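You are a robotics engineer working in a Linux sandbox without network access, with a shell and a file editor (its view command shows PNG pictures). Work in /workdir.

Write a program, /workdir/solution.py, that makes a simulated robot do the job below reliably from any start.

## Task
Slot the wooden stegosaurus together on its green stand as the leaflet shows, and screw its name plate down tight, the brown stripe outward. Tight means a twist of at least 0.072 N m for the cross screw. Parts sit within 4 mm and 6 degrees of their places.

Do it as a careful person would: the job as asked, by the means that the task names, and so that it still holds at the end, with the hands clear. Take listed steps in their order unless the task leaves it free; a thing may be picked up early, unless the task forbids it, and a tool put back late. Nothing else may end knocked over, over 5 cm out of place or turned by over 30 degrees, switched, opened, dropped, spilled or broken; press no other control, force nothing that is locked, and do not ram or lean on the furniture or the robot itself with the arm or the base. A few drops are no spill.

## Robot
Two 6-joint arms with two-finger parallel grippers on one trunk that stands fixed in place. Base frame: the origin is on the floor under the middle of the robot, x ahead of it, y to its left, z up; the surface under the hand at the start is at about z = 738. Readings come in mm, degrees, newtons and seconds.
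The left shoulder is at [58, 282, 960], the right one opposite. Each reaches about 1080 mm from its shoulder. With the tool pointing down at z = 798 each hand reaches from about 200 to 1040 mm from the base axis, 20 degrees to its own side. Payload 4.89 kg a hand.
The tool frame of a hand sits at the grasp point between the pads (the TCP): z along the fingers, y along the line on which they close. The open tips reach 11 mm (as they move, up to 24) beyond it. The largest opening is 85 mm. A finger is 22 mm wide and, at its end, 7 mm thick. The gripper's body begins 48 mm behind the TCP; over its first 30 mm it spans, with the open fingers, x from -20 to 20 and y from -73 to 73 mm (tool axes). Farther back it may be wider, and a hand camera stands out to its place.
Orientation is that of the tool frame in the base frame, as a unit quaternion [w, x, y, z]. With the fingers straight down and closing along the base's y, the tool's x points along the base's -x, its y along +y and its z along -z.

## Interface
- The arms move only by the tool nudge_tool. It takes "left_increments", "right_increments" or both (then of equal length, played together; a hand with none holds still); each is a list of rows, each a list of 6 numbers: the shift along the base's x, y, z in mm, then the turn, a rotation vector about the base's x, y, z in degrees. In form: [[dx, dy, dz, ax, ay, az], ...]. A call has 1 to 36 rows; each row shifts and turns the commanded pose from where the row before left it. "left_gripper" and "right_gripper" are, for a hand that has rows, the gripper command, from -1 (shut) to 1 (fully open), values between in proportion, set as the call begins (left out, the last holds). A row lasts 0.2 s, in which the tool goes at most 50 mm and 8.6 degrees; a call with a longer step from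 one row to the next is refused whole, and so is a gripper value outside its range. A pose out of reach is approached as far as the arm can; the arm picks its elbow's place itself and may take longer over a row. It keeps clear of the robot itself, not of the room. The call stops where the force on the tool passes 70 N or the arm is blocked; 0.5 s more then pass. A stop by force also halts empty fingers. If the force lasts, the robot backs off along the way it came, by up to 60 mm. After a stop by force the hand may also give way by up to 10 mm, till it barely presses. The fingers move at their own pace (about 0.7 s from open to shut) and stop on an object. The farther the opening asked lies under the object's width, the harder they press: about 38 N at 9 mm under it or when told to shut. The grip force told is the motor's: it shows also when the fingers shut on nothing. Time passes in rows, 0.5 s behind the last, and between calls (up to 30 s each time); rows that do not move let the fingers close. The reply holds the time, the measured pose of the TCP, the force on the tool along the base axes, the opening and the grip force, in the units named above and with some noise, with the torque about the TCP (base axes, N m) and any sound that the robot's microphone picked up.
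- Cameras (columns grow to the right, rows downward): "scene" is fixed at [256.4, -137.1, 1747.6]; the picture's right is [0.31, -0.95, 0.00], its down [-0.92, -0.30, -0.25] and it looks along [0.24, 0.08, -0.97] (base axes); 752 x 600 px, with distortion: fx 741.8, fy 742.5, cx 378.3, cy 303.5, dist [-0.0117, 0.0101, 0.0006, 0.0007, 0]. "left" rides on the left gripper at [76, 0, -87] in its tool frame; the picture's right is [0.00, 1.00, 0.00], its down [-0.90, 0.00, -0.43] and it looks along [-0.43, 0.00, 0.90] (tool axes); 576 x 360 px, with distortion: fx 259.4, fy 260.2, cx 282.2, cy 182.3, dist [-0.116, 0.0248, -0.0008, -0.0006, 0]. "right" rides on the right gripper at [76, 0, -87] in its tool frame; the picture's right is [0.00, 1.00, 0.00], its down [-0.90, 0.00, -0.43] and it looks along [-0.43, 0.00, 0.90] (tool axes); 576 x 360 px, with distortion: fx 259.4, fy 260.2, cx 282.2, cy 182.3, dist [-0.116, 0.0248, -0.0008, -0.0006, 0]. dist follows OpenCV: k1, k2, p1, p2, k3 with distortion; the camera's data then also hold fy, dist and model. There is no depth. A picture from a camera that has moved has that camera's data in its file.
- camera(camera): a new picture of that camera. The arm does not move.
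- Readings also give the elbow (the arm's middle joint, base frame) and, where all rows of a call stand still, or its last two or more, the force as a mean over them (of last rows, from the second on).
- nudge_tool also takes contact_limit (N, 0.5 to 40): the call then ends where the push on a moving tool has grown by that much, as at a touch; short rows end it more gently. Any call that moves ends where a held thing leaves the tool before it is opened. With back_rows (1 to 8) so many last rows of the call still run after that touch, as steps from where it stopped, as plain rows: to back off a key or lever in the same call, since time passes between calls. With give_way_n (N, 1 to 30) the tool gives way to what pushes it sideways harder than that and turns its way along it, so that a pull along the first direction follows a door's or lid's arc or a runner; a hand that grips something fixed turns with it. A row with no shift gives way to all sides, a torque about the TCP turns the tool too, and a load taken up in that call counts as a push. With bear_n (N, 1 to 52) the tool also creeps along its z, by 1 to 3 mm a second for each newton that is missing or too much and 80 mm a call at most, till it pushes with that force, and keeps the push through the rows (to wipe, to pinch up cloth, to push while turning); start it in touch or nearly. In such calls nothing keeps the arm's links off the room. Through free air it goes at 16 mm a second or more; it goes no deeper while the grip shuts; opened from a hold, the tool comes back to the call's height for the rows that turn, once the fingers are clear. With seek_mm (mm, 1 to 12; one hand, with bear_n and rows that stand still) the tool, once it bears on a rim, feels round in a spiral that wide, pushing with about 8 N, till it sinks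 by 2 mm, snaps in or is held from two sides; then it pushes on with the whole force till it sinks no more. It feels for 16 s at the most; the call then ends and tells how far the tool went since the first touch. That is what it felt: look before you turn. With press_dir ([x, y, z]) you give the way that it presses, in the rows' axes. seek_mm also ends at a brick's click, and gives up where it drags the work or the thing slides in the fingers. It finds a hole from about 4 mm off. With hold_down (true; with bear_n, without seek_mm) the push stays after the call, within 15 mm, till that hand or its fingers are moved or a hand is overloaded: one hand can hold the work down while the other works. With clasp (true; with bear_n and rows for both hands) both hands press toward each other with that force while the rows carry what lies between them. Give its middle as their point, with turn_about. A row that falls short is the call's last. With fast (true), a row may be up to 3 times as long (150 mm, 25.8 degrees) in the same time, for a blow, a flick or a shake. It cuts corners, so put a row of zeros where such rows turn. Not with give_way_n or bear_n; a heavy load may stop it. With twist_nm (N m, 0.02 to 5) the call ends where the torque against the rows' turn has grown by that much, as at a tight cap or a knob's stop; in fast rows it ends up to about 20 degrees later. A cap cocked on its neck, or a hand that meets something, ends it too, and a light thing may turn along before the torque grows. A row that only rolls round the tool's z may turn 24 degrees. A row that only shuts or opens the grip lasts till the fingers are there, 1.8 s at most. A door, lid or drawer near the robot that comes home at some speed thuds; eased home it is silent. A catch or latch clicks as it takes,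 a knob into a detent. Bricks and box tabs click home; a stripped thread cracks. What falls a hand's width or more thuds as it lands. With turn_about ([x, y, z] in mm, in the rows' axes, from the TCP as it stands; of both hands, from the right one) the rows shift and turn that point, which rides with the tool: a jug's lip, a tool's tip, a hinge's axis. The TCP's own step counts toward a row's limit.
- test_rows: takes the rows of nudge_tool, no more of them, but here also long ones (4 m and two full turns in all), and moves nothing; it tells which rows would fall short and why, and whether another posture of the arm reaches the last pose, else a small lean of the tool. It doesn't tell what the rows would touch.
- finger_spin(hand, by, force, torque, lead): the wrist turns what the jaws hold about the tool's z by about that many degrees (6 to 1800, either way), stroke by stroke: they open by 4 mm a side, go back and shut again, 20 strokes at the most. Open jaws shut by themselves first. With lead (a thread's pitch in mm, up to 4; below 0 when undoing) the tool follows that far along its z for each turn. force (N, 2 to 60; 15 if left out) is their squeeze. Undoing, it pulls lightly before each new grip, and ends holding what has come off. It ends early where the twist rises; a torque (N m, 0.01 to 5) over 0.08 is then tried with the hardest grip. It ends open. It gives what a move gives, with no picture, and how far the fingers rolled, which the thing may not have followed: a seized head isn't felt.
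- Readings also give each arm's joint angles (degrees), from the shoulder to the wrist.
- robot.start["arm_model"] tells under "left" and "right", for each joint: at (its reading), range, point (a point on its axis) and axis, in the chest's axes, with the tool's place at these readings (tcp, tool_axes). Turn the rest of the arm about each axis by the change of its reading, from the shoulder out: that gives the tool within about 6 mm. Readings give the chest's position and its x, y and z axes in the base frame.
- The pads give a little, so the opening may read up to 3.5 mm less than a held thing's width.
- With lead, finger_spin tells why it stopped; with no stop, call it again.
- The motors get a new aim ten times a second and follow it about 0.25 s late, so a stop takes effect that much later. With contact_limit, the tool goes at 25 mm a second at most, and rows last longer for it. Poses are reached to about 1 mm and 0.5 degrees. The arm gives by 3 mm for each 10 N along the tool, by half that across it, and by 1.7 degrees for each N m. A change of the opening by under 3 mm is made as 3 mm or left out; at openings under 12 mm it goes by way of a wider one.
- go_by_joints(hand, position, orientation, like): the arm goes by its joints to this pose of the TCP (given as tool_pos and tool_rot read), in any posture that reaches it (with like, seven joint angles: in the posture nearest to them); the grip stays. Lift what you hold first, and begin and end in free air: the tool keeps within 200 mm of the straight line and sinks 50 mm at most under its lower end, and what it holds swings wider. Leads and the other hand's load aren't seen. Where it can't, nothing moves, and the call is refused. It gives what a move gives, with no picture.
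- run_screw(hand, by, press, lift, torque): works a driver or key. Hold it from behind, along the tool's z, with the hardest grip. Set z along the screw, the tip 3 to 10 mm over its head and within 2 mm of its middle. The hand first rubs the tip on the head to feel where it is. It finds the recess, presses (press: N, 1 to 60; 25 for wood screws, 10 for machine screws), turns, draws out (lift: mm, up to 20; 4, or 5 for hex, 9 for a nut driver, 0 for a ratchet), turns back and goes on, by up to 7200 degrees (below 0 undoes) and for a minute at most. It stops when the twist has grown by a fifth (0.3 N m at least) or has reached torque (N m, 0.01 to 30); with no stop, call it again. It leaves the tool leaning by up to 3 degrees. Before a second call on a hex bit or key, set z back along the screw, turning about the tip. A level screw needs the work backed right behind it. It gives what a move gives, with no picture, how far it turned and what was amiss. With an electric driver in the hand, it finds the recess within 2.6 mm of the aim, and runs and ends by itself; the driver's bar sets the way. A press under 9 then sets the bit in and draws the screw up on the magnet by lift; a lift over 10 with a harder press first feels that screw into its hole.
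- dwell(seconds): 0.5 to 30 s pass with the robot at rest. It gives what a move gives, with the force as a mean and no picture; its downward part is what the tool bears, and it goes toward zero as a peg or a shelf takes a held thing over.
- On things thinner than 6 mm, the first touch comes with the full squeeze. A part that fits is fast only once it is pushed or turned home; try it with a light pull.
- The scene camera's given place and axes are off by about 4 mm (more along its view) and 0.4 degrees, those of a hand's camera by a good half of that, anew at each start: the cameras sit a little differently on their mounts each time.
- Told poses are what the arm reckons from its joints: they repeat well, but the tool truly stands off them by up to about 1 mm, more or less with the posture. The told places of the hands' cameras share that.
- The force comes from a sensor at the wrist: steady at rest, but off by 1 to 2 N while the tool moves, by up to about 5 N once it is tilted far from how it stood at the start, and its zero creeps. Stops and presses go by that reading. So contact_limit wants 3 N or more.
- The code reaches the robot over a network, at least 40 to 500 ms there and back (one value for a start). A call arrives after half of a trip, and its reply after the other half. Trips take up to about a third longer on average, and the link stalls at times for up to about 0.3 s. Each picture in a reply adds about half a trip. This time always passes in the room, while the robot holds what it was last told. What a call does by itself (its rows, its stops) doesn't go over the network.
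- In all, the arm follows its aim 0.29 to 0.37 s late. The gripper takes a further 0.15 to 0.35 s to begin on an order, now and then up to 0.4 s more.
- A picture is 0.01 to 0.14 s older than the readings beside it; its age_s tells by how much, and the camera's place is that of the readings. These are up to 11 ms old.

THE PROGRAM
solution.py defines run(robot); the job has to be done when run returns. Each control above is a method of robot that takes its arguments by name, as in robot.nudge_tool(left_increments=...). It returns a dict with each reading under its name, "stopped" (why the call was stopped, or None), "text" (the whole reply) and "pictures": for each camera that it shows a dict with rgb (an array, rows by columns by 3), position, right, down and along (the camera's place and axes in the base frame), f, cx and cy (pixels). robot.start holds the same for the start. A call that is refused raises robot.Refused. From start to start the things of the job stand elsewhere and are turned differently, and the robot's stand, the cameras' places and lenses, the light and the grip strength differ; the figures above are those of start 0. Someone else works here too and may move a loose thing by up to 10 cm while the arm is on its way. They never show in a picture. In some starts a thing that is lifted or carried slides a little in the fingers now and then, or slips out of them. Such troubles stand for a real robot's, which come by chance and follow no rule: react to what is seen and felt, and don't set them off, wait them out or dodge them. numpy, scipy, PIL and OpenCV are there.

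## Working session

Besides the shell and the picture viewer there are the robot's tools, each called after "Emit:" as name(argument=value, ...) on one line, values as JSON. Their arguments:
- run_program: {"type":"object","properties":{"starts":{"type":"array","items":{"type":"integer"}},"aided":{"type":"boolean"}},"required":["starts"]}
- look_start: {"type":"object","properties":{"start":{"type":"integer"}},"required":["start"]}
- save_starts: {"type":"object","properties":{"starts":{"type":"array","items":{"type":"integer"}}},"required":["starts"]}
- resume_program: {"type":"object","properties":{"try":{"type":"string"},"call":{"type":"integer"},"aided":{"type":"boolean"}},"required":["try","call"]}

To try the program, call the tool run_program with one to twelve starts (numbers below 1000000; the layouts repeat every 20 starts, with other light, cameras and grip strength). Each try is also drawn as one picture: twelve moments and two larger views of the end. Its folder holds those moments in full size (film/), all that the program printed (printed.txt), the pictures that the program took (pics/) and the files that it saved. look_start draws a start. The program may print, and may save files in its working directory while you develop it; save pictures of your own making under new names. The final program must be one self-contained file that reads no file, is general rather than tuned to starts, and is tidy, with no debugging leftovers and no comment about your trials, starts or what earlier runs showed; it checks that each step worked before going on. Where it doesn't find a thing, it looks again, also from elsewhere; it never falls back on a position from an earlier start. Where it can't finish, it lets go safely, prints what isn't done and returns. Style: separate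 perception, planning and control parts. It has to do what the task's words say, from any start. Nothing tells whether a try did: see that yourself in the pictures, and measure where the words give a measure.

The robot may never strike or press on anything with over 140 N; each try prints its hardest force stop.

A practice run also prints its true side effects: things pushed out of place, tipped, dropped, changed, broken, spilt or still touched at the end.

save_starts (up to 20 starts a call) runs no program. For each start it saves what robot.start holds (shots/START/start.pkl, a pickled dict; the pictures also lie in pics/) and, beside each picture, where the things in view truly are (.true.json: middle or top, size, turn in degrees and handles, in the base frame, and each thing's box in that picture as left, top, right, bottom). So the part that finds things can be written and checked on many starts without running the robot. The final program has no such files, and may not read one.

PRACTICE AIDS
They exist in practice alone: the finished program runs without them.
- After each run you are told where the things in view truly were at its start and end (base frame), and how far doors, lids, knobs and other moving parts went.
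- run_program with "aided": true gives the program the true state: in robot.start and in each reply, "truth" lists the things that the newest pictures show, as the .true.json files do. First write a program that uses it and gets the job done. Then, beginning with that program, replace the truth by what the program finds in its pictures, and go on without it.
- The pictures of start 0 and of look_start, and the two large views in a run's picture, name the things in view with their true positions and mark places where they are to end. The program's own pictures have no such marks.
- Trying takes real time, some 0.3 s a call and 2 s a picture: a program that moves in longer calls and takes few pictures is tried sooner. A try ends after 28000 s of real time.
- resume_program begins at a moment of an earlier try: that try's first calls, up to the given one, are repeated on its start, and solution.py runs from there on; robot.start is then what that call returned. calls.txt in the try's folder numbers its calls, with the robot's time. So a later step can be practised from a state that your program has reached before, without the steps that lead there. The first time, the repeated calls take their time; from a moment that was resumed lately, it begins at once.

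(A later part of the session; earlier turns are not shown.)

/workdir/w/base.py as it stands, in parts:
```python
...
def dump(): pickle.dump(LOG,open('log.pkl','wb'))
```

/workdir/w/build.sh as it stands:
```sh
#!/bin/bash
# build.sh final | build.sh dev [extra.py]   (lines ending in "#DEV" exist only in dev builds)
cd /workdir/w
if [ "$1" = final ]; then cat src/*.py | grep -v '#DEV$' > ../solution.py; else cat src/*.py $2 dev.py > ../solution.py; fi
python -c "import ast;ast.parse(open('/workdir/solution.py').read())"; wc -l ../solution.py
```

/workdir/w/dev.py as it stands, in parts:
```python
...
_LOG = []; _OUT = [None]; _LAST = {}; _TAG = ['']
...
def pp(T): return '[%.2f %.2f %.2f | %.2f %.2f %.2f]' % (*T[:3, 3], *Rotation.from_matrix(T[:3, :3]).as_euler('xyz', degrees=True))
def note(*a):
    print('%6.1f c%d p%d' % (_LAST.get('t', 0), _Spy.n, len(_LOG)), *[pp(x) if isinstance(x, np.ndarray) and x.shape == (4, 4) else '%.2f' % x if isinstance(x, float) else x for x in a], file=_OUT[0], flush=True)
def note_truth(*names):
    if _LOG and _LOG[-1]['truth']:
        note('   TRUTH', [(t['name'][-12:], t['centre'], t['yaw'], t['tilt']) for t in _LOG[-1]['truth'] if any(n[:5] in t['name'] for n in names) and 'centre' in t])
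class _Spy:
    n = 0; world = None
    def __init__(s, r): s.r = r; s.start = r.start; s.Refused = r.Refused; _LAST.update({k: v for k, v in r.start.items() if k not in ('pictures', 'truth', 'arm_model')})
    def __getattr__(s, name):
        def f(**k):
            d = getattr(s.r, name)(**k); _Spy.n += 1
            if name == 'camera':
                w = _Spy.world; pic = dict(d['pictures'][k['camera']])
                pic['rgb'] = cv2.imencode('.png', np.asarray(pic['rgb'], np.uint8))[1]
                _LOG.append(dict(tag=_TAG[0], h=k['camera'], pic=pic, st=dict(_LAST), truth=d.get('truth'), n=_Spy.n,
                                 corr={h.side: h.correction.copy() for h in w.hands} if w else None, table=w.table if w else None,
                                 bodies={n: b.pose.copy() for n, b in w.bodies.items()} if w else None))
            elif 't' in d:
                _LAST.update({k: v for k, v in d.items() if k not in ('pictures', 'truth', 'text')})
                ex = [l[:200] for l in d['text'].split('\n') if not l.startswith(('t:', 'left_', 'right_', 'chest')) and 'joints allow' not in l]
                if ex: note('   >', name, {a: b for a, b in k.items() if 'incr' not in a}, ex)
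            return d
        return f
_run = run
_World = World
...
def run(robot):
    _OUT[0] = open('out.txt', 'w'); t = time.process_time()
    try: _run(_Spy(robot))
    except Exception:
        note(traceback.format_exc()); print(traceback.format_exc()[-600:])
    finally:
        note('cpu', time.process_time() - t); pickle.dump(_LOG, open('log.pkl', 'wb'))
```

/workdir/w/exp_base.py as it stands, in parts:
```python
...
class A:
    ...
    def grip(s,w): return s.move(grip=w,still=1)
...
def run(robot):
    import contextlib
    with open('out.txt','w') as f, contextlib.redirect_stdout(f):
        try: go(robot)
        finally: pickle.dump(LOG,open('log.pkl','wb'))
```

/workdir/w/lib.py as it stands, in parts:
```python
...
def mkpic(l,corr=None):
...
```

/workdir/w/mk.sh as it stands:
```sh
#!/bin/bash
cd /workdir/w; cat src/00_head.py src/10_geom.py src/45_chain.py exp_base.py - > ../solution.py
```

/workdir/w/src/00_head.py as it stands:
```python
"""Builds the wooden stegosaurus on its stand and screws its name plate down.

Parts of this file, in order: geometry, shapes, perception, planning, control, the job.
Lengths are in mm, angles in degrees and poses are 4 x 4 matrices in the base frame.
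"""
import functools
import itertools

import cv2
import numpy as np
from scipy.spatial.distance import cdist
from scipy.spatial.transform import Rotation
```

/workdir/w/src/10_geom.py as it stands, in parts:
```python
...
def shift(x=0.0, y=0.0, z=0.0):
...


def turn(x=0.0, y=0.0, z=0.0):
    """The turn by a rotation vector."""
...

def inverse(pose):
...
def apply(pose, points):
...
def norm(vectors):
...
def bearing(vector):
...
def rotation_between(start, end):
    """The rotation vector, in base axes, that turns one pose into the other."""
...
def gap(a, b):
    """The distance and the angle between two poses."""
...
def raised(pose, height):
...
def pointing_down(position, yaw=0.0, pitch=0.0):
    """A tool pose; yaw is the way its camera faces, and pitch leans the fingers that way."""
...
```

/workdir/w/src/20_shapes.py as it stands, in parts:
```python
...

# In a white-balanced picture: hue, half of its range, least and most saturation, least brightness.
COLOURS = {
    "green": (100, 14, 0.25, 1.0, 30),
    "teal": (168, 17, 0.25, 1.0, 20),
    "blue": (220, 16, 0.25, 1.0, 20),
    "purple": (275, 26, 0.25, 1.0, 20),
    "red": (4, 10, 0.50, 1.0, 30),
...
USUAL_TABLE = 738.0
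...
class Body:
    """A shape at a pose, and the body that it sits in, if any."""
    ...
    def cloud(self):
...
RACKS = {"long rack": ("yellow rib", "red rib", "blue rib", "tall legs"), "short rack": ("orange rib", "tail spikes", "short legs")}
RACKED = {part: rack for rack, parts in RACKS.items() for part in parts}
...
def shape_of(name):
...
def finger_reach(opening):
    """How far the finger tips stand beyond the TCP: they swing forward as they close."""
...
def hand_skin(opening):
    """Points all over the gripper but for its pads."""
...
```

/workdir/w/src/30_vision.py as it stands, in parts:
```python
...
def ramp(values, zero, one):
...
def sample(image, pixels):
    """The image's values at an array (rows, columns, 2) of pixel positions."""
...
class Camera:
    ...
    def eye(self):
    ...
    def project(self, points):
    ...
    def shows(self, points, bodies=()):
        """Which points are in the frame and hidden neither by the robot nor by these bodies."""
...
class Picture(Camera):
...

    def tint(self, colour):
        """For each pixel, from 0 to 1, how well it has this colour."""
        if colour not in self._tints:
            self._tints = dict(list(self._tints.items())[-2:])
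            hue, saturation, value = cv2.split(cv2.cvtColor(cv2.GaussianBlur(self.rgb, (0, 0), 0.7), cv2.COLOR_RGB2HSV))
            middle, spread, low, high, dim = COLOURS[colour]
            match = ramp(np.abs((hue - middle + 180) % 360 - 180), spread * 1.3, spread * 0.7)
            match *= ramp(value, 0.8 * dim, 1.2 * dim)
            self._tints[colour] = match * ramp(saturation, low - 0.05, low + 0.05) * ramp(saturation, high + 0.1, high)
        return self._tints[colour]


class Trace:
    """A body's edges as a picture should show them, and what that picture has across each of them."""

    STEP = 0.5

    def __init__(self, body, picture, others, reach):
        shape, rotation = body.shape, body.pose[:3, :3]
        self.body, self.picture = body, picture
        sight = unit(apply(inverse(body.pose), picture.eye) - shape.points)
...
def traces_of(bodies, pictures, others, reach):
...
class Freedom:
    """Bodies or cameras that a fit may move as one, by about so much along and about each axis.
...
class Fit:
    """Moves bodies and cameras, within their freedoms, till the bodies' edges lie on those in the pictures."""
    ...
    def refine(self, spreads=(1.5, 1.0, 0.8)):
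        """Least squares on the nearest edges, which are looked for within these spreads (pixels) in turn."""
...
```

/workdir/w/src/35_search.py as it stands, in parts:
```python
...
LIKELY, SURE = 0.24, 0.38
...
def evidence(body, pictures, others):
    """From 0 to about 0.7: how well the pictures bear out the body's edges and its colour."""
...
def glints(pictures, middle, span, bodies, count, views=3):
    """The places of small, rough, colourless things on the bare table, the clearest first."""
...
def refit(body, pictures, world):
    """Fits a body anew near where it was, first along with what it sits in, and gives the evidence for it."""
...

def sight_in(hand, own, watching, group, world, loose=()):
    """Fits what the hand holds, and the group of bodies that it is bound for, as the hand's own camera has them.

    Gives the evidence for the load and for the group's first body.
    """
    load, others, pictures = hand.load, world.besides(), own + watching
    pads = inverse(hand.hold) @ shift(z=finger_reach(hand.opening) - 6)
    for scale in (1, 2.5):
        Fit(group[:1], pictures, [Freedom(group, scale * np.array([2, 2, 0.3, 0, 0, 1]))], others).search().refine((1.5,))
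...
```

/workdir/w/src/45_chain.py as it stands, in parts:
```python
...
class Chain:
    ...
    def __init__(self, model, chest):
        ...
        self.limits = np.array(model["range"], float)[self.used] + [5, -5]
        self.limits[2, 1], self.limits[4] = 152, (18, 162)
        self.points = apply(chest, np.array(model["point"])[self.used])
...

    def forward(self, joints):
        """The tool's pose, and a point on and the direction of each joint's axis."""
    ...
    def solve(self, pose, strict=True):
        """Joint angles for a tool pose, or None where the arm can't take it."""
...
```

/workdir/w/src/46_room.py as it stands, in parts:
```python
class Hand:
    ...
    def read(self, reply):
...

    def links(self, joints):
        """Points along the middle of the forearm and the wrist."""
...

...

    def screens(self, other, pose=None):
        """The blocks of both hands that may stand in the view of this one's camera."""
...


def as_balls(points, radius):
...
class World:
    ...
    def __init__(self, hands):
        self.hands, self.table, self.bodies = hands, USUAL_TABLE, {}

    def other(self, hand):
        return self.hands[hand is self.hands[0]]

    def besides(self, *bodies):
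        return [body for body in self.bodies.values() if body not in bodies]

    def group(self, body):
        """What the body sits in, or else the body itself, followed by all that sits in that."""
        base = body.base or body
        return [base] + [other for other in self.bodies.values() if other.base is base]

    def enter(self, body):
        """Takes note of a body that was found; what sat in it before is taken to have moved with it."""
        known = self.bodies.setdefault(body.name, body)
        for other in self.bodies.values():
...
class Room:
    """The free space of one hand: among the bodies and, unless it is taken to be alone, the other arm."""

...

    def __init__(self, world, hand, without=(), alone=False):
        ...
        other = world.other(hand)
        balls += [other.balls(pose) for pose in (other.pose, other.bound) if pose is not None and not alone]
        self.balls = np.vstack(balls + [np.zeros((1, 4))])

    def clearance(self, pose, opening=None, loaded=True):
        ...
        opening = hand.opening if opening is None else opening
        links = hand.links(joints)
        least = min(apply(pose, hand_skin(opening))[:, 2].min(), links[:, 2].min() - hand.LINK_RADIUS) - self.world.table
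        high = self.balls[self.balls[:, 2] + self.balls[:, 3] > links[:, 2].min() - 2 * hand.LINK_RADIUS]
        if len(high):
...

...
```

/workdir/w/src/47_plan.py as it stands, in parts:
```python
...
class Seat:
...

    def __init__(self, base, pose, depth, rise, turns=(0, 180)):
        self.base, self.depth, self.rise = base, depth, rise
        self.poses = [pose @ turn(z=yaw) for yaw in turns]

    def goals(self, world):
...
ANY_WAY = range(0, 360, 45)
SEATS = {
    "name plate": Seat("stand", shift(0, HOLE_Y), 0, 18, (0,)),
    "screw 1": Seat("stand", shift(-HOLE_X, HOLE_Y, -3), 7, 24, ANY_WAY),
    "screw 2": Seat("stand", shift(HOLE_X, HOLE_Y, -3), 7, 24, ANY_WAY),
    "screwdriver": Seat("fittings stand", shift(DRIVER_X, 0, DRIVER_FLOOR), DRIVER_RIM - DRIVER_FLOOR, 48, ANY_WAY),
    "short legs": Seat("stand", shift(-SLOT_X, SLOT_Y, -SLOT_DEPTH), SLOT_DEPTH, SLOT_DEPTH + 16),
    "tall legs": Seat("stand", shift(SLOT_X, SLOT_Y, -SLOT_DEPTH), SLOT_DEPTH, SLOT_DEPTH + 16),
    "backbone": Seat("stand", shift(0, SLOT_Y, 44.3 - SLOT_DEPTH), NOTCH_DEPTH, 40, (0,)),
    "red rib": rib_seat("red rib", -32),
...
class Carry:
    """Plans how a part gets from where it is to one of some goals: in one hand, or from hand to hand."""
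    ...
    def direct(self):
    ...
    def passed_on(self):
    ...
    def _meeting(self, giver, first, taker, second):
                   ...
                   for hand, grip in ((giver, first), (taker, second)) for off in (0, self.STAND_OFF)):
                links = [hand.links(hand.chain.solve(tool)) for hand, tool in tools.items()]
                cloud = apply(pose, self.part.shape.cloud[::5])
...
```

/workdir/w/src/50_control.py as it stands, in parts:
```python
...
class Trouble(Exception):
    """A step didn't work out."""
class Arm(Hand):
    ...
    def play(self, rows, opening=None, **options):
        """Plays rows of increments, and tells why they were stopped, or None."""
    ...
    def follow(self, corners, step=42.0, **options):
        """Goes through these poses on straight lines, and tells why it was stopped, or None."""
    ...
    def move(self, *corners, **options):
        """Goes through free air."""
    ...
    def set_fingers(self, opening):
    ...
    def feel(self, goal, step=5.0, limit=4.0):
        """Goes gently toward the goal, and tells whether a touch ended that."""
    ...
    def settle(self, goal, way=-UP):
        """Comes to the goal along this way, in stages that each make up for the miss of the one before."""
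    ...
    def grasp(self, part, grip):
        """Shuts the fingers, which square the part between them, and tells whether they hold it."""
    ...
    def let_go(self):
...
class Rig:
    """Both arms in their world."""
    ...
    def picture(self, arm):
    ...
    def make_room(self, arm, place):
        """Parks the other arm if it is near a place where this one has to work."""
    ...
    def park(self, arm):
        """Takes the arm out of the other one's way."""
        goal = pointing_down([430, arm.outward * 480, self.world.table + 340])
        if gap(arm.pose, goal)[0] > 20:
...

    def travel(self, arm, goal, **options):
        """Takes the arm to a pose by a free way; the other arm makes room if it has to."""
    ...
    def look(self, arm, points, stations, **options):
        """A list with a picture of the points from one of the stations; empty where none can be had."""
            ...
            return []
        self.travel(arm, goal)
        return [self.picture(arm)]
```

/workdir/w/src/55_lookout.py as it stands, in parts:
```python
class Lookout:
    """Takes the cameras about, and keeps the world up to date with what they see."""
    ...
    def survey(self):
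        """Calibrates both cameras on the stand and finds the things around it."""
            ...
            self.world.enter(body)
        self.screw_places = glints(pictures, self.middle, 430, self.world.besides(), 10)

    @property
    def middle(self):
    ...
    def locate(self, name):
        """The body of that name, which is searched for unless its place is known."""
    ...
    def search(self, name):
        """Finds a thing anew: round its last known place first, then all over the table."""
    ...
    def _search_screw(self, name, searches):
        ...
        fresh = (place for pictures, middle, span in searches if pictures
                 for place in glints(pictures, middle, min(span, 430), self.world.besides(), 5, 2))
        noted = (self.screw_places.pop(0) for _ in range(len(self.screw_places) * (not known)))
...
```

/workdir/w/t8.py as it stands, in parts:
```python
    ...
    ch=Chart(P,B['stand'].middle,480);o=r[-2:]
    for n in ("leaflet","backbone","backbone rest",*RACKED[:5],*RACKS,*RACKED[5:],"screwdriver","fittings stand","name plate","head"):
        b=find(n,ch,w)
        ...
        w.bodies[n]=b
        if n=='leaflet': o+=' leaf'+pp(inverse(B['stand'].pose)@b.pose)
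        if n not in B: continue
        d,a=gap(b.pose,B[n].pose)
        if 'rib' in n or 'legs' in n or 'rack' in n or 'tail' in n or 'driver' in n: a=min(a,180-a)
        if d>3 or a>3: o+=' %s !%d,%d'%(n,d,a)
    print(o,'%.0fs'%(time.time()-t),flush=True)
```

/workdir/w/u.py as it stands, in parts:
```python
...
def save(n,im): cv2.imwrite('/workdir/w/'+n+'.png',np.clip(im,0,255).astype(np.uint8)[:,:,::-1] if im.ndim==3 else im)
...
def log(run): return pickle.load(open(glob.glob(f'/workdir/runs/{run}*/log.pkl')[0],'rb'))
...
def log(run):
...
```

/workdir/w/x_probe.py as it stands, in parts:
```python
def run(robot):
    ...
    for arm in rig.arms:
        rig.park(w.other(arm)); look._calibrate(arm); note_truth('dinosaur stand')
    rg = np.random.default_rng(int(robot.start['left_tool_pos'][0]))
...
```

```bash
cd /workdir/w; python - <<'E'
s=open('src/45_chain.py').read()
s=s.replace("152, (18, 162)","152, (25, 150)")
open('src/45_chain.py','w').write(s)
s=open('src/46_room.py').read()
a=s.index("    def links(self");b=s.index("    def screens(")
s=s[:a]+'''    def limbs(self, joints):
        """Points along the middle of the upper arm, of the forearm and of the wrist."""
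        corners = self.chain.forward(joints)[1]
        upper_arm = [corners[0], corners[1], corners[2] + corners[1] - corners[0], corners[2]]
        return [np.vstack([np.linspace(a, b, int(norm(b - a) / 40) + 2) for a, b in zip(line, line[1:])])
                for line in (upper_arm, corners[2:4], corners[3:])]

    def balls(self, pose):
        """The arm as an obstacle: rows of x, y, z and radius."""
        limbs = np.vstack(self.limbs(self.chain.solve(pose, strict=False)))
        return np.vstack([as_balls(apply(pose, hand_skin(self.opening)), 8), as_balls(limbs, self.LINK_RADIUS + 15)])

'''+s[b:]
s=s.replace('''        self.hands, self.table, self.bodies = hands, USUAL_TABLE, {}
''','''        self.hands, self.table, self.bodies = hands, USUAL_TABLE, {}
        self.bench = shift(600, 0, USUAL_TABLE)
        self.fence = as_balls(np.linspace((0, 0, 700), (0, 0, 1300), 20), 60)

    def fence_off(self):
        """Marks the workplaces to either side as taken: by low things in front and by tall ones at the back."""
        stand, leaflet = self.bodies["stand"], self.bodies.get("leaflet")
        yaws = [bearing(body.pose[:3, 0]) % 180 - 90 for body in (stand, leaflet) if body]
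        self.bench = shift(*stand.middle[:2], self.table) @ turn(z=np.mean(yaws))
        grid = itertools.product(range(-160, 480, 40), range(460, 800, 40), range(0, 300, 40), (1, -1))
        points = [(x, side * y, z) for x, y, z, side in grid if z < 1.4 * (x - 150) or (z == 0 and y > 500)]
        self.fence = np.vstack([self.fence, as_balls(apply(self.bench, points), 30)])

    def parking(self, hand):
        return pointing_down([430, hand.outward * 480, self.table + 340])
''')
s=s.replace('''        balls += [other.balls(pose) for pose in (other.pose, other.bound) if pose is not None and not alone]
        self.balls = np.vstack(balls + [np.zeros((1, 4))])
''','''        poses = [world.parking(other)] if alone else [other.pose, other.bound]
        self.balls = np.vstack([world.fence, *balls, *[other.balls(pose) for pose in poses if pose is not None]])
''')
s=s.replace("and, unless it is taken to be alone, the other arm.","and the other arm, which is taken to be parked if the hand is alone.")
s=s.replace('''        links = hand.links(joints)
        least = min(apply(pose, hand_skin(opening))[:, 2].min(), links[:, 2].min() - hand.LINK_RADIUS) - self.world.table
''','''        upper_arm, forearm, wrist = hand.limbs(joints)
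        skin, links = apply(pose, hand_skin(opening)), np.vstack([forearm, wrist])
        least = min(skin[:, 2].min(), links[:, 2].min() - hand.LINK_RADIUS) - self.world.table
        least = min(least, min(cdist(skin, upper_arm).min(), cdist(wrist, upper_arm).min() - hand.LINK_RADIUS) - 85)
''')
open('src/46_room.py','w').write(s)
s=open('src/47_plan.py').read()
s=s.replace("links = [hand.links(hand.chain.solve(tool)) for hand, tool in tools.items()]","links = [np.vstack(hand.limbs(hand.chain.solve(tool))) for hand, tool in tools.items()]")
open('src/47_plan.py','w').write(s)
s=open('src/50_control.py').read()
s=s.replace("goal = pointing_down([430, arm.outward * 480, self.world.table + 340])","goal = self.world.parking(arm)")
s=s.replace('''        self.travel(arm, goal)
        return [self.picture(arm)]''','''        with contextlib.suppress(Trouble):
            self.travel(arm, goal)
        return [self.picture(arm)] if np.all(np.less(gap(arm.pose, goal), (60, 15))) else []''')
open('src/50_control.py','w').write(s)
s=open('src/00_head.py').read()
s=s.replace("import functools","import contextlib\nimport functools")
open('src/00_head.py','w').write(s)
s=open('src/55_lookout.py').read()
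s=s.replace('''        self.screw_places = glints(pictures, self.middle, 430, self.world.besides(), 10)
''','''        self.world.fence_off()
        self.screw_places = self._glints(pictures, self.middle, 430, 3)

    def _glints(self, pictures, middle, span, views):
        places = glints(pictures, middle, min(span, 430), self.world.besides(), 8, views)
        local = [apply(inverse(self.world.bench), place) for place in places]
        return [place for place, (x, y, _) in zip(places, local) if abs(x) < 330 and abs(y) < 430]
''')
s=s.replace("glints(pictures, middle, min(span, 430), self.world.besides(), 5, 2))","self._glints(pictures, middle, span, 2)[:4])")
open('src/55_lookout.py','w').write(s)
E
cat > src/60_job.py <<'E'


# ======================================================================================
# Control: handling the parts
# ======================================================================================

class Handler:
    """Takes things, passes them from hand to hand and puts them in their seats."""

    def __init__(self, rig, lookout):
        self.rig, self.world, self.lookout = rig, rig.world, lookout

    def fetch(self, part, goals, rise):
        """Gets the part into a hand that can take it to one of the goals, and gives that last stage."""
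        carry = Carry(self.world, part, goals, rise)
        plan = carry.direct() or carry.passed_on()
        if not plan:
            raise Trouble(f"no hand can take the {part.name} there")
        note("plan", part.name, *[x for s in plan for x in (s.hand.side, s.grip.tool, s.grip.cost)]) #DEV
        if plan[0].hand.load is not part:
            self.take(plan[0].hand, part, plan[0].grip)
        if len(plan) > 1:
            self.hand_over(*plan)
        return plan[-1]

    def take(self, arm, part, grip):
        _TAG[0] = "take " + part.name #DEV
        self.rig.make_room(arm, part.middle)
        arm.set_fingers(grip.opening)
        self.rig.travel(arm, raised(part.pose @ grip.tool, Carry.LIFT))
        before = part.pose #DEV
        score = refit(part, [self.rig.picture(arm)], self.world)
        note("hover", part.name, score, part.pose, inverse(before) @ part.pose); note_truth(part.name) #DEV
        if score < LIKELY:
            raise Missing(part.name)
        tool = part.pose @ grip.tool
        if grip.low:
            advance = finger_reach(grip.width) - finger_reach(grip.opening)
            early = arm.settle(raised(tool, 3))
            arm.feel(raised(tool, -advance - 4), 1.0, 3.0)
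            note("low", early, arm.pose[2, 3] - tool[2, 3], advance) #DEV
            arm.follow([raised(arm.pose, advance + 0.9)])
        else:
            early = arm.settle(tool)
        if early or not arm.grasp(part, grip):
            raise Missing(part.name)
        arm.move(raised(arm.pose, 16), step=4.0)
        arm.move(raised(arm.pose, Carry.LIFT - 16), step=10.0)

    def hand_over(self, first, second):
        giver, taker, part = first.hand, second.hand, first.hand.load
        _TAG[0] = "pass " + part.name #DEV
        self.rig.travel(giver, first.pose @ inverse(giver.hold))
        taker.set_fingers(second.grip.opening)
        self.rig.travel(taker, part.pose @ second.grip.tool @ shift(z=-Carry.STAND_OFF))
        seen = Body(part.name, part.shape, part.pose)
        score = fit_load(giver, [self.rig.picture(giver)], [self.rig.picture(taker)], self.world)
        tool = part.pose @ second.grip.tool
        note("pass", score, inverse(seen.pose) @ part.pose) #DEV
        if taker.settle(tool, tool[:3, 2]) or not taker.grasp(part, second.grip):
            raise Trouble(f"the {part.name} didn't pass to the {taker.side} hand")
        giver.let_go()
        giver.move(giver.pose @ shift(z=-Carry.STAND_OFF), step=10.0)
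        self.rig.picture(giver); self.rig.picture(taker); note_truth(part.name) #DEV
        self.rig.park(giver)

    def watch(self, arm, points):
        """Sets the other hand's camera on these points, looking along the line on which this hand closes."""
        closing, size = bearing(arm.pose[:3, 1]), norm(np.ptp(points, axis=0))
        stations = [(closing + side + swing, elevation, max(170.0, 0.85 * size) * scale)
                    for swings, scale in (((0, 20, -20), 1), ((0, 20, -20), 1.35), ((40, -40, 60, -60), 1.2))
                    for elevation in (28, 42) for swing in swings for side in (0, 180)]
        return self.rig.look(self.world.other(arm), points, stations, subject=arm.load)

    def put(self, arm, seat, goal):
        """Takes what the arm holds to this one of the seat's goals, and lets go of it there."""
        part, base, other = arm.load, self.world.bodies[seat.base], self.world.other(arm)
        place = inverse(base.pose) @ goal
        _TAG[0] = "put " + part.name #DEV

        def tool(height):
            return raised(base.pose @ place, height) @ inverse(arm.hold)

        self.rig.travel(arm, tool(seat.rise))
        arm.bound = tool(0)
        points = apply(raised(goal, seat.depth + 6), part.shape.cloud[::max(1, len(part.shape.cloud) // 40)])
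        watching = self.watch(arm, points)
        group, loose = self.world.group(base), [self.world.bodies[name] for name in seat.mates]
        for height in (seat.rise, seat.depth + 7):
            if height < seat.rise:
                arm.move(tool(seat.rise - 2))
                arm.settle(tool(height))
                watching = watching and [self.rig.picture(other)]
            before = base.pose #DEV
            scores = sight_in(arm, [self.rig.picture(arm)], watching, group, self.world, loose)
            note("  base", inverse(before) @ base.pose, np.array(scores)) #DEV
        note_truth(part.name, "dinosaur stand") #DEV
        self.insert(arm, tool, seat.depth)
        note_truth() #DEV
        arm.let_go()
        arm.move(raised(arm.pose, Carry.LIFT), step=10.0)
        part.base = group[0]
        pictures = [self.rig.picture(arm)] + (watching and [self.rig.picture(other)])
        score = refit(part, pictures, self.world)
        note("seated", part.name, score, inverse(base.pose @ place) @ part.pose); note_truth(part.name, "dinosaur stand") #DEV

    def insert(self, arm, tool, depth):
        def state(what): note("  ", what, inverse(tool(0) @ arm.hold) @ arm.pose @ arm.hold, arm.force, arm.torque) #DEV
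        touched = arm.settle(tool(depth + 2))
        state("over %s" % touched) #DEV
        touched = arm.feel(tool(-3), 1.0)
        state("down %s" % touched) #DEV
        if arm.pose[2, 3] > tool(depth - 3)[2, 3] and depth:
            arm.play(np.zeros((5, 6)), bear_n=6, seek_mm=2.5, press_dir=[0, 0, -1])
            state("seek") #DEV
        if depth:
            arm.feel(raised(arm.pose, -depth - 5), 1.0, 15)
            state("press") #DEV


class Missing(Trouble):
    """A thing isn't where it was taken to be."""

    def __init__(self, name):
        super().__init__(f"the {name} isn't where it was")
        self.name = name
E
python - <<'E'
s=open('/workdir/w/src/47_plan.py').read()
s=s.replace('''    def __init__(self, base, pose, depth, rise, turns=(0, 180)):
        self.base, self.depth, self.rise = base, depth, rise
''','''    def __init__(self, base, pose, depth, rise, turns=(0, 180), mates=()):
        self.base, self.depth, self.rise = base, depth, rise
        self.mates = ("backbone",) if base == "backbone" else mates
''')
s=s.replace("7, 24, ANY_WAY)",'7, 24, ANY_WAY, ["name plate"])').replace("NOTCH_DEPTH, 40, (0,))",'NOTCH_DEPTH, 40, (0,), ["short legs", "tall legs"])')
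open('/workdir/w/src/47_plan.py','w').write(s)
s=open('/workdir/w/src/35_search.py').read()
s=s.replace('''def sight_in(''','''def fit_load(hand, own, watching, world):
    load, others, pictures = hand.load, world.besides(), own + watching
    pads = inverse(hand.hold) @ shift(z=finger_reach(hand.opening) - 6)
    trials = []
    for scale in (0.5, 1.5, 4):
        load.pose = hand.pose @ hand.hold
        slide = Freedom([load], scale * np.array([2, 0, 2, 0, 4, 0]), pads)
        Fit([load], pictures, [slide], others).search().search().refine()
        trials.append((evidence(load, pictures, others) - 0.015 * scale, load.pose))
        if trials[-1][0] > SURE:
            break
    score, load.pose = max(trials, key=lambda trial: trial[0])
    hand.hold = inverse(hand.pose) @ load.pose
    return score


def sight_in(''')
open('/workdir/w/src/35_search.py','w').write(s)
s=open('/workdir/w/dev.py').read()
a=s.index("def note_truth");b=s.index("class _Spy")
s=s[:a]+'''_TRUE = {'short legs': 'short leg', 'tall legs': 'tall leg', 'tail spikes': 'tail spike', 'screw 1': 'cross', 'screw 2': 'cross', 'backbone': 'dinosaur backbone'}
def note_truth(*names):
    T = [t for l in _LOG[-2:][::-1] if l['n'] >= _Spy.n - 1 for t in l['truth'] or [] if 'centre' in t]
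    S = [t for t in T if t['name'] == 'dinosaur stand']; out = {}
    for t in T:
        if any(_TRUE.get(n, n) in t['name'] for n in names):
            rel = ' rel%s' % apply(inverse(shift(*S[0]['centre']) @ turn(z=S[0]['yaw']) @ shift(z=8)), t['centre']).round() if S and t['name'] != 'dinosaur stand' else ''
            out['%s %s y%d t%d%s' % (t['name'][-9:], np.int32(t['centre']), t['yaw'], t['tilt'], rel)] = 1
    if out: note('   TRUTH', '; '.join(out))
'''+s[b:]
s=s.replace("and 'joints allow' not in l]","and 'joints allow' not in l and 'as was asked' not in l]")
s=s.replace("bodies={n: b.pose.copy() for n, b in w.bodies.items()} if w else None))","bodies={n: b.pose.copy() for n, b in w.bodies.items()} if w else None,\n                                 loads={h.side: (h.load.name, h.hold.copy()) for h in w.hands if h.load}, bench=w.bench, bases={n: b.base and b.base.name for n, b in w.bodies.items()}))")
open('/workdir/w/dev.py','w').write(s)
E
cat > x_build.py <<'E'


def run(robot):
    rig = Rig(robot); w = rig.world; look = Lookout(rig); H = Handler(rig, look)
    look.survey()
    for name in list(SEATS)[4:]:
        part = look.locate(name); seat = SEATS[name]
        stage = H.fetch(part, seat.goals(w), seat.rise)
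        H.put(stage.hand, seat, stage.pose)
    for a in rig.arms: rig.park(a)
E
./build.sh dev x_build.py
```

```text
2005 ../solution.py
```

Emit:
run_program(starts=[21], aided=true)

```text
start 21: the program ran to its end; ended at 196 s after 96 calls; force stops 0; side effects: none; picture: runs/017_start21/film.png
truly, at the start (base frame, mm): dinosaur stand middle [545.0, 64.0, 742.0], turned -83.0 degrees; short leg frame middle [631.0, -146.0, 780.0], turned 14.0 degrees; tall leg frame middle [599.0, 320.0, 789.0], turned 4.0 degrees; red rib middle [507.0, 313.0, 777.0], turned 4.0 degrees; orange rib middle [586.0, -157.0, 787.0], turned 14.0 degrees; yellow rib middle [553.0, 316.0, 783.0], turned 4.0 degrees; blue rib middle [461.0, 309.0, 770.0], turned 4.0 degrees; tail spike piece middle [541.0, -168.0, 762.0], turned 14.0 degrees; dinosaur backbone middle [680.0, 134.0, 786.0], turned -84.0 degrees; dinosaur head middle [489.0, 221.0, 746.0], turned -4.0 degrees; name plate middle [406.0, 87.0, 756.0], turned -75.0 degrees; cross screw middle [631.0, 89.0, 738.0], turned 32.0 degrees; cross screw middle [750.0, 36.0, 738.0], turned 136.0 degrees; stubby screwdriver middle [459.0, -110.0, 786.0], turned 101.0 degrees; red round brick middle [540.0, 527.0, 746.0], turned 98.0 degrees; slotted stand middle [530.0, 314.0, 741.0], turned -86.0 degrees
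truly, at the end (base frame, mm): dinosaur stand middle [539.0, 64.0, 742.0], turned -83.0 degrees; short leg frame middle [554.0, 130.0, 787.0], turned 97.0 degrees; tall leg frame middle [608.0, 233.0, 761.0], turned 15.0 degrees; red rib middle [507.0, 313.0, 777.0], turned 4.0 degrees; orange rib middle [585.0, -157.0, 787.0], turned 13.0 degrees; yellow rib middle [553.0, 316.0, 783.0], turned 4.0 degrees; blue rib middle [461.0, 309.0, 770.0], turned 4.0 degrees; tail spike piece middle [541.0, -168.0, 762.0], turned 13.0 degrees; dinosaur backbone middle [680.0, 134.0, 786.0], turned -84.0 degrees; dinosaur head middle [489.0, 221.0, 746.0], turned -4.0 degrees; name plate middle [406.0, 87.0, 756.0], turned -75.0 degrees; cross screw middle [631.0, 89.0, 738.0], turned 32.0 degrees; cross screw middle [750.0, 36.0, 738.0], turned 136.0 degrees; backbone rest middle [679.0, 148.0, 765.0], turned -84.0 degrees; slotted stand middle [530.0, 314.0, 741.0], turned -86.0 degrees; stegosaurus leaflet middle [857.0, 235.0, 867.0], turned -86.0 degrees
un
    H.put(stage.hand, seat, stage.pose)
    ~~~~~^^^^^^^^^^^^^^^^^^^^^^^^^^^^^^
  File "solution.py", line 1905, in put
    self.rig.travel(arm, tool(seat.rise))
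    ~~~~~~~~~~~~~~~^^^^^^^^^^^^^^^^^^^^^^
  File "solution.py", line 1663, in travel
    arm.move(*route, **options)
    ~~~~~~~~^^^^^^^^^^^^^^^^^^^
  File "solution.py", line 1591, in move
    raise Trouble(f"the {self.side} arm didn't get there ({stopped or 'it fell short'})")
<run_path>.Trouble: the left arm didn't get there (stopped in row 8 (left hand): the held thing left the tool; the commanded pose is now the measured one)
```

```bash
cd /workdir/w; cat > o.sh <<'E'
#!/bin/bash
# o.sh START [pattern]: newest out.txt of that start, without the survey
f=$(ls -d /workdir/runs/*_start$1 | tail -1); echo $f; grep -v -E ' p([0-9]|1[0-9]|20) (find|stand|calib|touch)' $f/out.txt | grep -E "${2:-.}" | sed 's/  */ /g; s/\[ /[/g' | cut -c1-${3:-200}
E
chmod +x o.sh; ./o.sh 21
```

```text
/workdir/runs/017_start21
 91.5 c56 p20 plan short legs left [0.00 0.00 86.42 | 180.00 0.00 -90.00] 0.00
 120.1 c60 p21 hover short legs 0.82 [630.01 -145.19 738.23 | 0.01 0.06 -166.35] [0.20 -0.81 -0.01 | 0.01 0.06 -0.37]
 120.1 c60 p21 TRUTH leg frame [631 -146 780] y14 t0 rel[219. 60. 30.]
 128.1 c64 p21 grasp short legs 4.80 5.00 [-0.8 0. 0.1]
 139.8 c70 p23 sighted short legs [0.04 -0.24 -0.29 | 0.09 0.45 -0.28] [0.25 0.24 0.2 ] [0.36 0. 0.65 0.62]
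 139.8 c70 p23 base [0.80 -0.40 0.33 | -0.04 0.11 0.07] [0.05 0.64]
 145.1 c76 p25 sighted short legs [-0.20 -0.17 0.45 | -0.16 -0.43 -0.19] [0.12 0.1 0.06] [0.11 0. 0.68 0.62]
 145.1 c76 p25 base [-0.03 -0.03 -0.13 | 0.03 0.03 -0.00] [0.02 0.66]
 145.1 c76 p25 TRUTH aur stand [545 64 742] y-83 t0; leg frame [555 129 799] y97 t0 rel[-63. 18. 49.]
 148.7 c79 p25 over False [-0.45 0.48 12.45 | 0.21 -0.32 -0.35] [-1. -0.3 -0.3] [0.05 -0.16 0.03]
 150.4 c80 p25 down True [-0.14 0.47 10.05 | 0.10 -0.31 -0.24] [-1.2 -0.1 0.5] [0.01 -0.17 0.02]
 167.8 c81 p25 > nudge_tool {'bear_n': 6, 'seek_mm': 2.5, 'press_dir': [0, 0, -1]} ['the left tool went since the first touch: [0.5, 0.6, -3.8]']
 167.8 c81 p25 seek [-0.89 1.26 6.14 | 0.11 -0.09 0.45] [0.6 -0.4 3.4] [0.01 -0.18 0. ]
 170.5 c82 p25 press [-1.21 4.47 3.75 | 0.34 -0.10 0.45] [-0.2 0. 0.1] [-0.01 -0.09 0. ]
 173.6 c86 p27 seated short legs 0.04 [-1.33 4.41 3.75 | 0.34 0.04 0.50]
 173.6 c86 p27 TRUTH aur stand [539 64 742] y-83 t0; leg frame [554 130 787] y97 t10 rel[-64. 23. 37.]
 173.6 c86 p27 plan tall legs left [0.00 0.00 103.22 | 180.00 0.00 90.00] 0.00
 181.6 c89 p28 hover tall legs 0.84 [598.20 319.54 738.43 | -0.03 -0.06 4.15] [0.11 0.50 -0.02 | -0.03 -0.06 -0.11]
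 181.6 c89 p28 TRUTH leg frame [599 320 789] y4 t0 rel[-247. 91. 39.]
 189.5 c93 p28 grasp tall legs 4.80 5.00 [-0.6 0.2 0.2]
 195.5 c96 p28 > nudge_tool {} ['heard: thud', 'stopped in row 8 (left hand): the held thing left the tool; the commanded pose is now the measured one']
 195.5 c96 p28 Traceback (most recent call last):
 File "solution.py", line 2001, in run
 try: _run(_Spy(robot))
 ~~~~^^^^^^^^^^^^^
 File "solution.py", line 1956, in run
 H.put(stage.hand, seat, stage.pose)
 ~~~~~^^^^^^^^^^^^^^^^^^^^^^^^^^^^^^
 File "solution.py", line 1905, in put
 self.rig.travel(arm, tool(seat.rise))
 ~~~~~~~~~~~~~~~^^^^^^^^^^^^^^^^^^^^^^
 File "solution.py", line 1663, in travel
 arm.move(*route, **options)
 ~~~~~~~~^^^^^^^^^^^^^^^^^^^
 File "solution.py", line 1591, in move
 raise Trouble(f"the {self.side} arm didn't get there ({stopped or 'it fell short'})")
<run_path>.Trouble: the left arm didn't get there (stopped in row 8 (left hand): the held thing left the tool; the commanded pose is now the measured one)
 195.5 c96 p28 cpu 29.87
```

```bash
cd /workdir/w; cat > v.py <<'E'
"""v.py START idx,idx,... [k] [n] : pictures of the newest run of a start with the logged bodies drawn"""
from lib import *
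import sys
r=sys.argv[1] if '_' in sys.argv[1] else sorted(glob.glob('/workdir/runs/*_start'+sys.argv[1]))[-1].split('/')[-1]
L=log(r);k=float(sys.argv[3]) if len(sys.argv)>3 else 1;ims=[]
for i in eval('['+sys.argv[2]+']'):
    l=L[i];p=mkpic(l);im=cv2.resize(np.clip(p.rgb,0,255).astype(np.uint8),None,fx=k,fy=k,interpolation=cv2.INTER_CUBIC if k>1 else cv2.INTER_AREA)
    B=[Body(n,shape_of(n),T) for n,T in l['bodies'].items()]
    if len(sys.argv)<6:
      for t in traces_of(B,[p],B,1):
        for x,y in np.round((t.pixels+.5)*k-.5).astype(int): im[y,x]=(255,0,255)
    cv2.putText(im,'%d %s %s'%(i,l['h'][0],l['tag']),(4,16),0,.55,(255,255,0),2);ims.append(im)
save('a',grid(ims,int(sys.argv[4]) if len(sys.argv)>4 else 3))
E
python v.py 21 "*range(20,26)" 1.1
```

```text
(no output)
```

View /workdir/w/a.png

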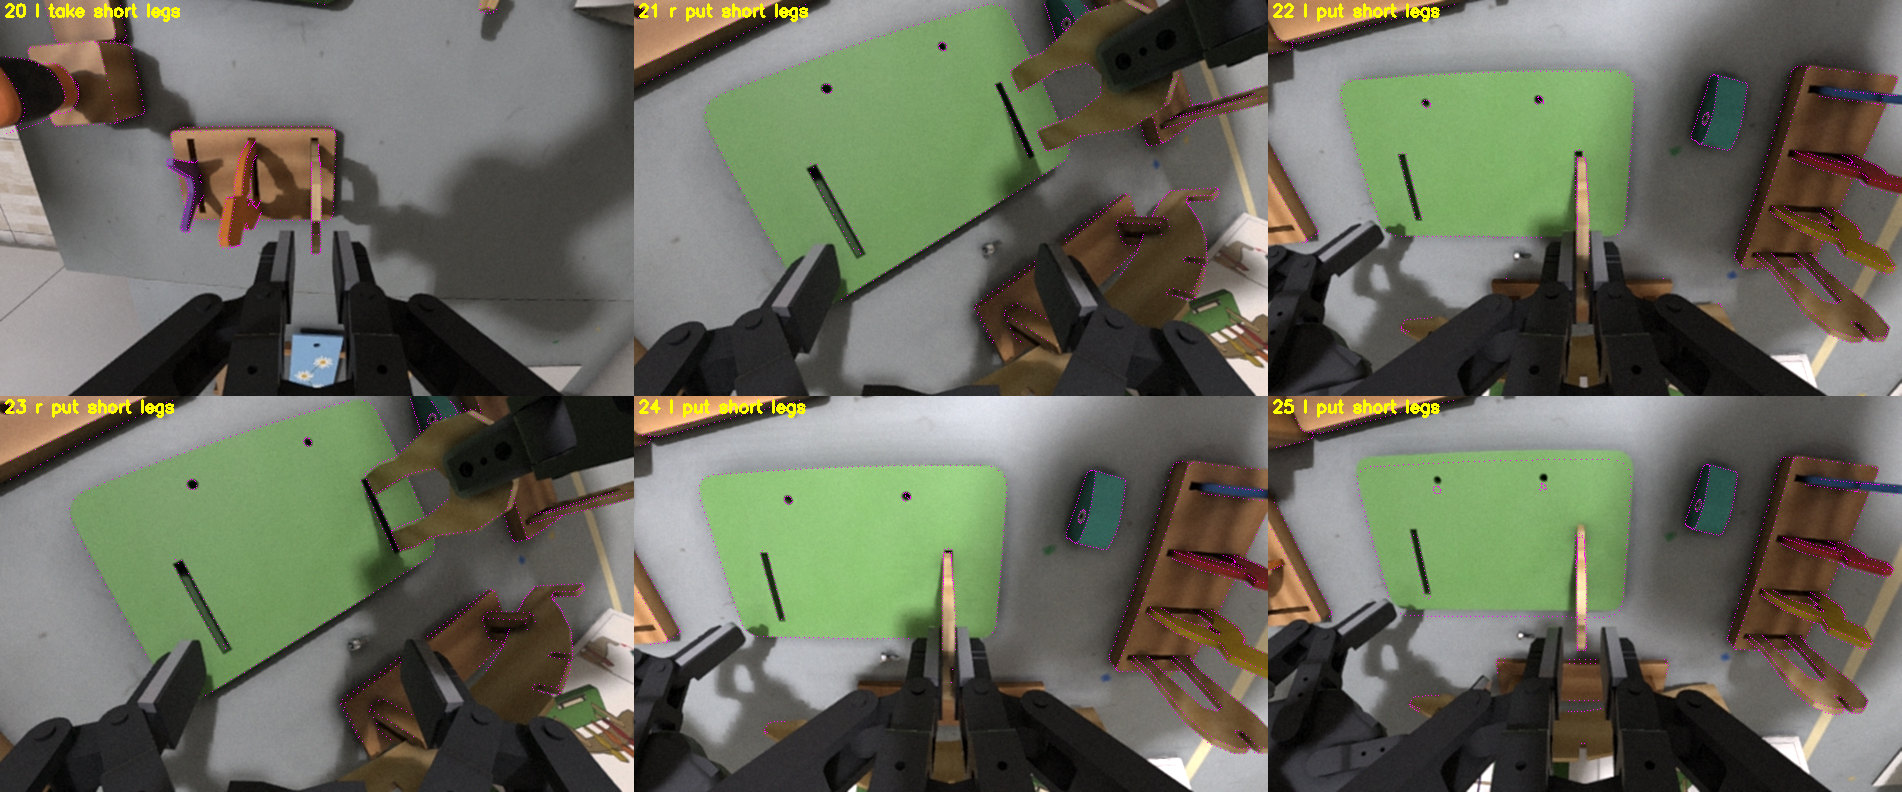

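```bash
cd /workdir/w
python - <<'E'
s=open('src/30_vision.py').read()
a=s.index("    def tint(self");b=s.index("class Trace")
s=s[:a]+'''    def tint(self, colour, slack=0.0):
        """For each pixel, from 0 to 1, how well it has this colour, give or take some slack in hue."""
        if (colour, slack) not in self._tints:
            hue, saturation, value = cv2.split(cv2.cvtColor(cv2.GaussianBlur(self.rgb, (0, 0), 0.7), cv2.COLOR_RGB2HSV))
            middle, spread, low, high, dim = COLOURS[colour]
            match = ramp(np.abs((hue - middle - slack + 180) % 360 - 180) - slack, spread * 1.3, spread * 0.7)
            match *= ramp(value, 0.8 * dim, 1.2 * dim) * ramp(saturation, low - 0.05, low + 0.05) * ramp(saturation, high + 0.1, high)
            self._tints = dict(list(self._tints.items())[-2:] + [((colour, slack), match)])
        return self._tints[colour, slack]


'''+s[b:]
open('src/30_vision.py','w').write(s)
E
cat > t18.py <<'E'
from lib import *
L=log('017_start21')
for i in (20,21,22,23,24,25,26):
    l=L[i];p=mkpic(l);B={n:Body(n,shape_of(n),T) for n,T in l['bodies'].items()};b=B['short legs']
    q=apply(b.pose,b.shape.faces);q=q[p.shows(q,B.values())];h=cv2.cvtColor(sample(p.rgb,p.project(q)[None]),cv2.COLOR_RGB2HSV)[0]
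    print(i,np.percentile(h,[20,50,80],axis=0).T.ravel())
E
python t18.py
```

```text
20 [ 30.87  31.82  32.66   0.19   0.36   0.41 102.79 140.41 161.25]
21 [41.83 43.66 47.52  0.48  0.51  0.54 77.92 85.24 91.36]
22 [ 35.4   37.37  40.01   0.33   0.35   0.37 156.02 166.02 185.38]
23 [40.65 44.13 50.55  0.47  0.5   0.53 75.6  85.86 92.26]
24 [ 39.55  41.89  47.89   0.33   0.36   0.37 151.15 170.25 183.98]
25 [ 34.31  39.78  43.56   0.3    0.33   0.37 150.2  173.99 203.63]
26 [43.53 46.02 92.44  0.4   0.5   0.54 79.93 86.36 95.08]
```

```bash
cd /workdir/w; python - <<'E'
s=open('src/30_vision.py').read()
a=s.index("    def tint(self");b=s.index("class Trace")
s=s[:a]+'''    def tint(self, colour):
        """For each pixel, from 0 to 1, how well it has this colour."""
        if colour not in self._tints:
            hue, saturation, value = cv2.split(cv2.cvtColor(cv2.GaussianBlur(self.rgb, (0, 0), 0.7), cv2.COLOR_RGB2HSV))
            first, last, low, high, dim = COLOURS[colour]
            hue = (hue + 30) % 360 - 30
            match = ramp(hue, first - 1.5, first + 1.5) * ramp(hue, last + 1.5, last - 1.5) * ramp(value, 0.8 * dim, 1.2 * dim)
            match *= ramp(saturation, low - 0.05, low + 0.05) * ramp(saturation, high + 0.1, high)
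            self._tints = dict(list(self._tints.items())[-2:] + [(colour, match)])
        return self._tints[colour]


'''+s[b:]
open('src/30_vision.py','w').write(s)
s=open('src/20_shapes.py').read()
a=s.index("# In a white-balanced");b=s.index("USUAL_TABLE")
s=s[:a]+'''# In a white-balanced picture: least and most hue, least and most saturation, least brightness.
COLOURS = {
    "green": (86, 114, 0.25, 1.0, 30),
    "teal": (148, 186, 0.25, 1.0, 20),
    "blue": (200, 237, 0.25, 1.0, 20),
    "purple": (248, 302, 0.25, 1.0, 20),
    "red": (-7, 14, 0.50, 1.0, 30),
    "orange": (20, 32, 0.67, 1.0, 40),
    "yellow": (38, 56, 0.62, 1.0, 40),
    "ply": (30.5, 52, 0.30, 0.56, 40),
    "beech": (23.5, 31.5, 0.36, 0.60, 35),
    "cap": (15.5, 24.5, 0.48, 1.0, 50),
    "cream": (13, 55, 0.06, 0.22, 140),
    "white": (-40, 340, -1.0, 0.10, 175),
}
'''+s[b:]
open('src/20_shapes.py','w').write(s)
s=open('dev.py').read()
s=s.replace("_run = run","""def restore(robot, run, i):
    l = pickle.load(open('/workdir/runs/%s/log.pkl' % run, 'rb'))[i]
    st = pickle.load(open('/workdir/runs/%s/start.pkl' % run, 'rb')); now = robot.start; robot.start = st
    rig = Rig(robot); w = rig.world; w.table = l['table']
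    for n, T in l['bodies'].items(): w.bodies[n] = Body(n, shape_of(n), T)
    for n, b in l['bases'].items(): w.bodies[n].base = w.bodies.get(b)
    w.fence_off(); now = robot.dwell(seconds=0.5)
    for a in rig.arms:
        a.correction = l['corr'][a.side]
        if a.side in l['loads']: a.load, a.hold = w.bodies[l['loads'][a.side][0]], l['loads'][a.side][1]
        a.read(now)
    return rig
_run = run""")
s=s.replace("    try: _run(_Spy","    pickle.dump(dict(robot.start), open('start.pkl', 'wb'))\n    try: _run(_Spy")
s=s.replace("print(traceback.format_exc()[-600:])","print(traceback.format_exc()[-200:])")
open('dev.py','w').write(s)
s=open('t8.py').read()
s=s.replace('("leaflet","backbone","backbone rest",*RACKED[:5],*RACKS,*RACKED[5:],"screwdriver","fittings stand","name plate","head")','Lookout.STOCK').replace("        if n=='leaflet': o+=' leaf'+pp(inverse(B['stand'].pose)@b.pose)\n","").replace("if d>3 or a>3:","if d>3+5*(n=='leaflet') or a>3 and n!='screwdriver':")
open('t8.py','w').write(s)
E
cat > x_ins.py <<'E'


def about(point, x=0, y=0):
    return shift(*point) @ turn(x, y) @ shift(*-np.array(point, float))

def trial(H, arm, seat, place, kind, err):
    w = H.world; base = w.bodies['stand']; other = w.other(arm)
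    def tool(local=np.eye(4)): return base.pose @ place @ shift(z=seat.depth) @ local @ inverse(arm.hold)
    def rel(): return inverse(base.pose @ place) @ arm.pose @ arm.hold
    arm.move(raised(arm.pose, 22 - rel()[2, 3]), step=4); arm.settle(tool(shift(z=7)))
    b0, h0 = base.pose, arm.hold
    sight_in(arm, [H.rig.picture(arm)], [H.rig.picture(other)], [base], w)
    note('   after last: stand', inverse(b0) @ base.pose, 'hold', inverse(h0) @ arm.hold)
    E = shift(err[0], err[1]) @ turn(z=err[2]); z = []
    if kind == 'corner':
        C = (2.5, 27, 0); tilt = lambda s: about(C, -2 * s, 9 * s)
        arm.move(tool(E @ shift(-1.5, -1.5, 5) @ tilt(1))); arm.settle(tool(E @ shift(-1.5, -1.5, 1) @ tilt(1)))
        arm.feel(tool(E @ shift(-1.5, -1.5, -3) @ tilt(1)), 0.7, 3); h = rel()[2, 3]; z.append(h)
        L = [shift(-1.5, -1.5) @ tilt(1)] + [shift(-1.5, y) @ tilt(1) for y in np.linspace(-1, 1, 4)] + [shift(x, 1) @ tilt(1) for x in np.linspace(-1, 1.2, 5)] + [shift(1.2 * s, s) @ tilt(s) for s in np.linspace(1, 0, 10)]
        P = [tool(E @ l) for l in L]
        rows = [np.r_[b[:3, 3] - a[:3, 3], rotation_between(a, b)] for a, b in zip(P, P[1:])]
        arm.play(rows + [np.zeros(6)] * 2, bear_n=2.5, press_dir=[0, 0, -1]); z.append(rel()[2, 3])
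    else:
        arm.settle(tool(E @ shift(z=1.5))); arm.feel(tool(E @ shift(z=-4)), 0.7, 3); z.append(rel()[2, 3])
        if z[-1] > 7:
            k = np.arange(37); r = np.minimum(k / 24, 1) * 1.5
            P = [tool(E @ shift(r[i] * np.cos(i * 1.05), r[i] * np.sin(i * 1.05)) @ turn(z=0.5 * np.sin(i * .45))) for i in k]
            rows = [np.r_[b[:3, 3] - a[:3, 3], rotation_between(a, b)] for a, b in zip(P, P[1:])]
            arm.play(rows, bear_n=2, press_dir=[0, 0, -1]); z.append(rel()[2, 3])
    arm.feel(raised(arm.pose, -13), 1, 3)
    note('TRIAL', kind, err, np.array(z), rel(), arm.force, arm.torque)

def run(robot):
    rig = Rig(robot); w = rig.world; look = Lookout(rig); H = Handler(rig, look)
    look.survey(); rg = np.random.default_rng(1)
    name = 'short legs'; part = look.locate(name); seat = SEATS[name]
    stage = H.fetch(part, seat.goals(w), seat.rise); place = inverse(w.bodies['stand'].pose) @ stage.pose
    def insert(arm, tool, depth):
        for i in range(16):
            trial(H, arm, seat, place, ('corner', 'spiral')[i % 2], rg.uniform(-1, 1, 3) * (0.7, 0.7, 0.4) * (i > 1))
    H.insert = insert
    H.put(stage.hand, seat, stage.pose)
E
./build.sh dev x_ins.py;export OMP_NUM_THREADS=1 OPENBLAS_NUM_THREADS=1; python t8.py 0 & python t8.py 1; wait
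```

```text
2050 ../solution.py
23 21s
21 23s
28 21s
24 blue rib !2,3 22s
31 23s
29 21s
35 21s
33 21s
38 20s
37 20s
```

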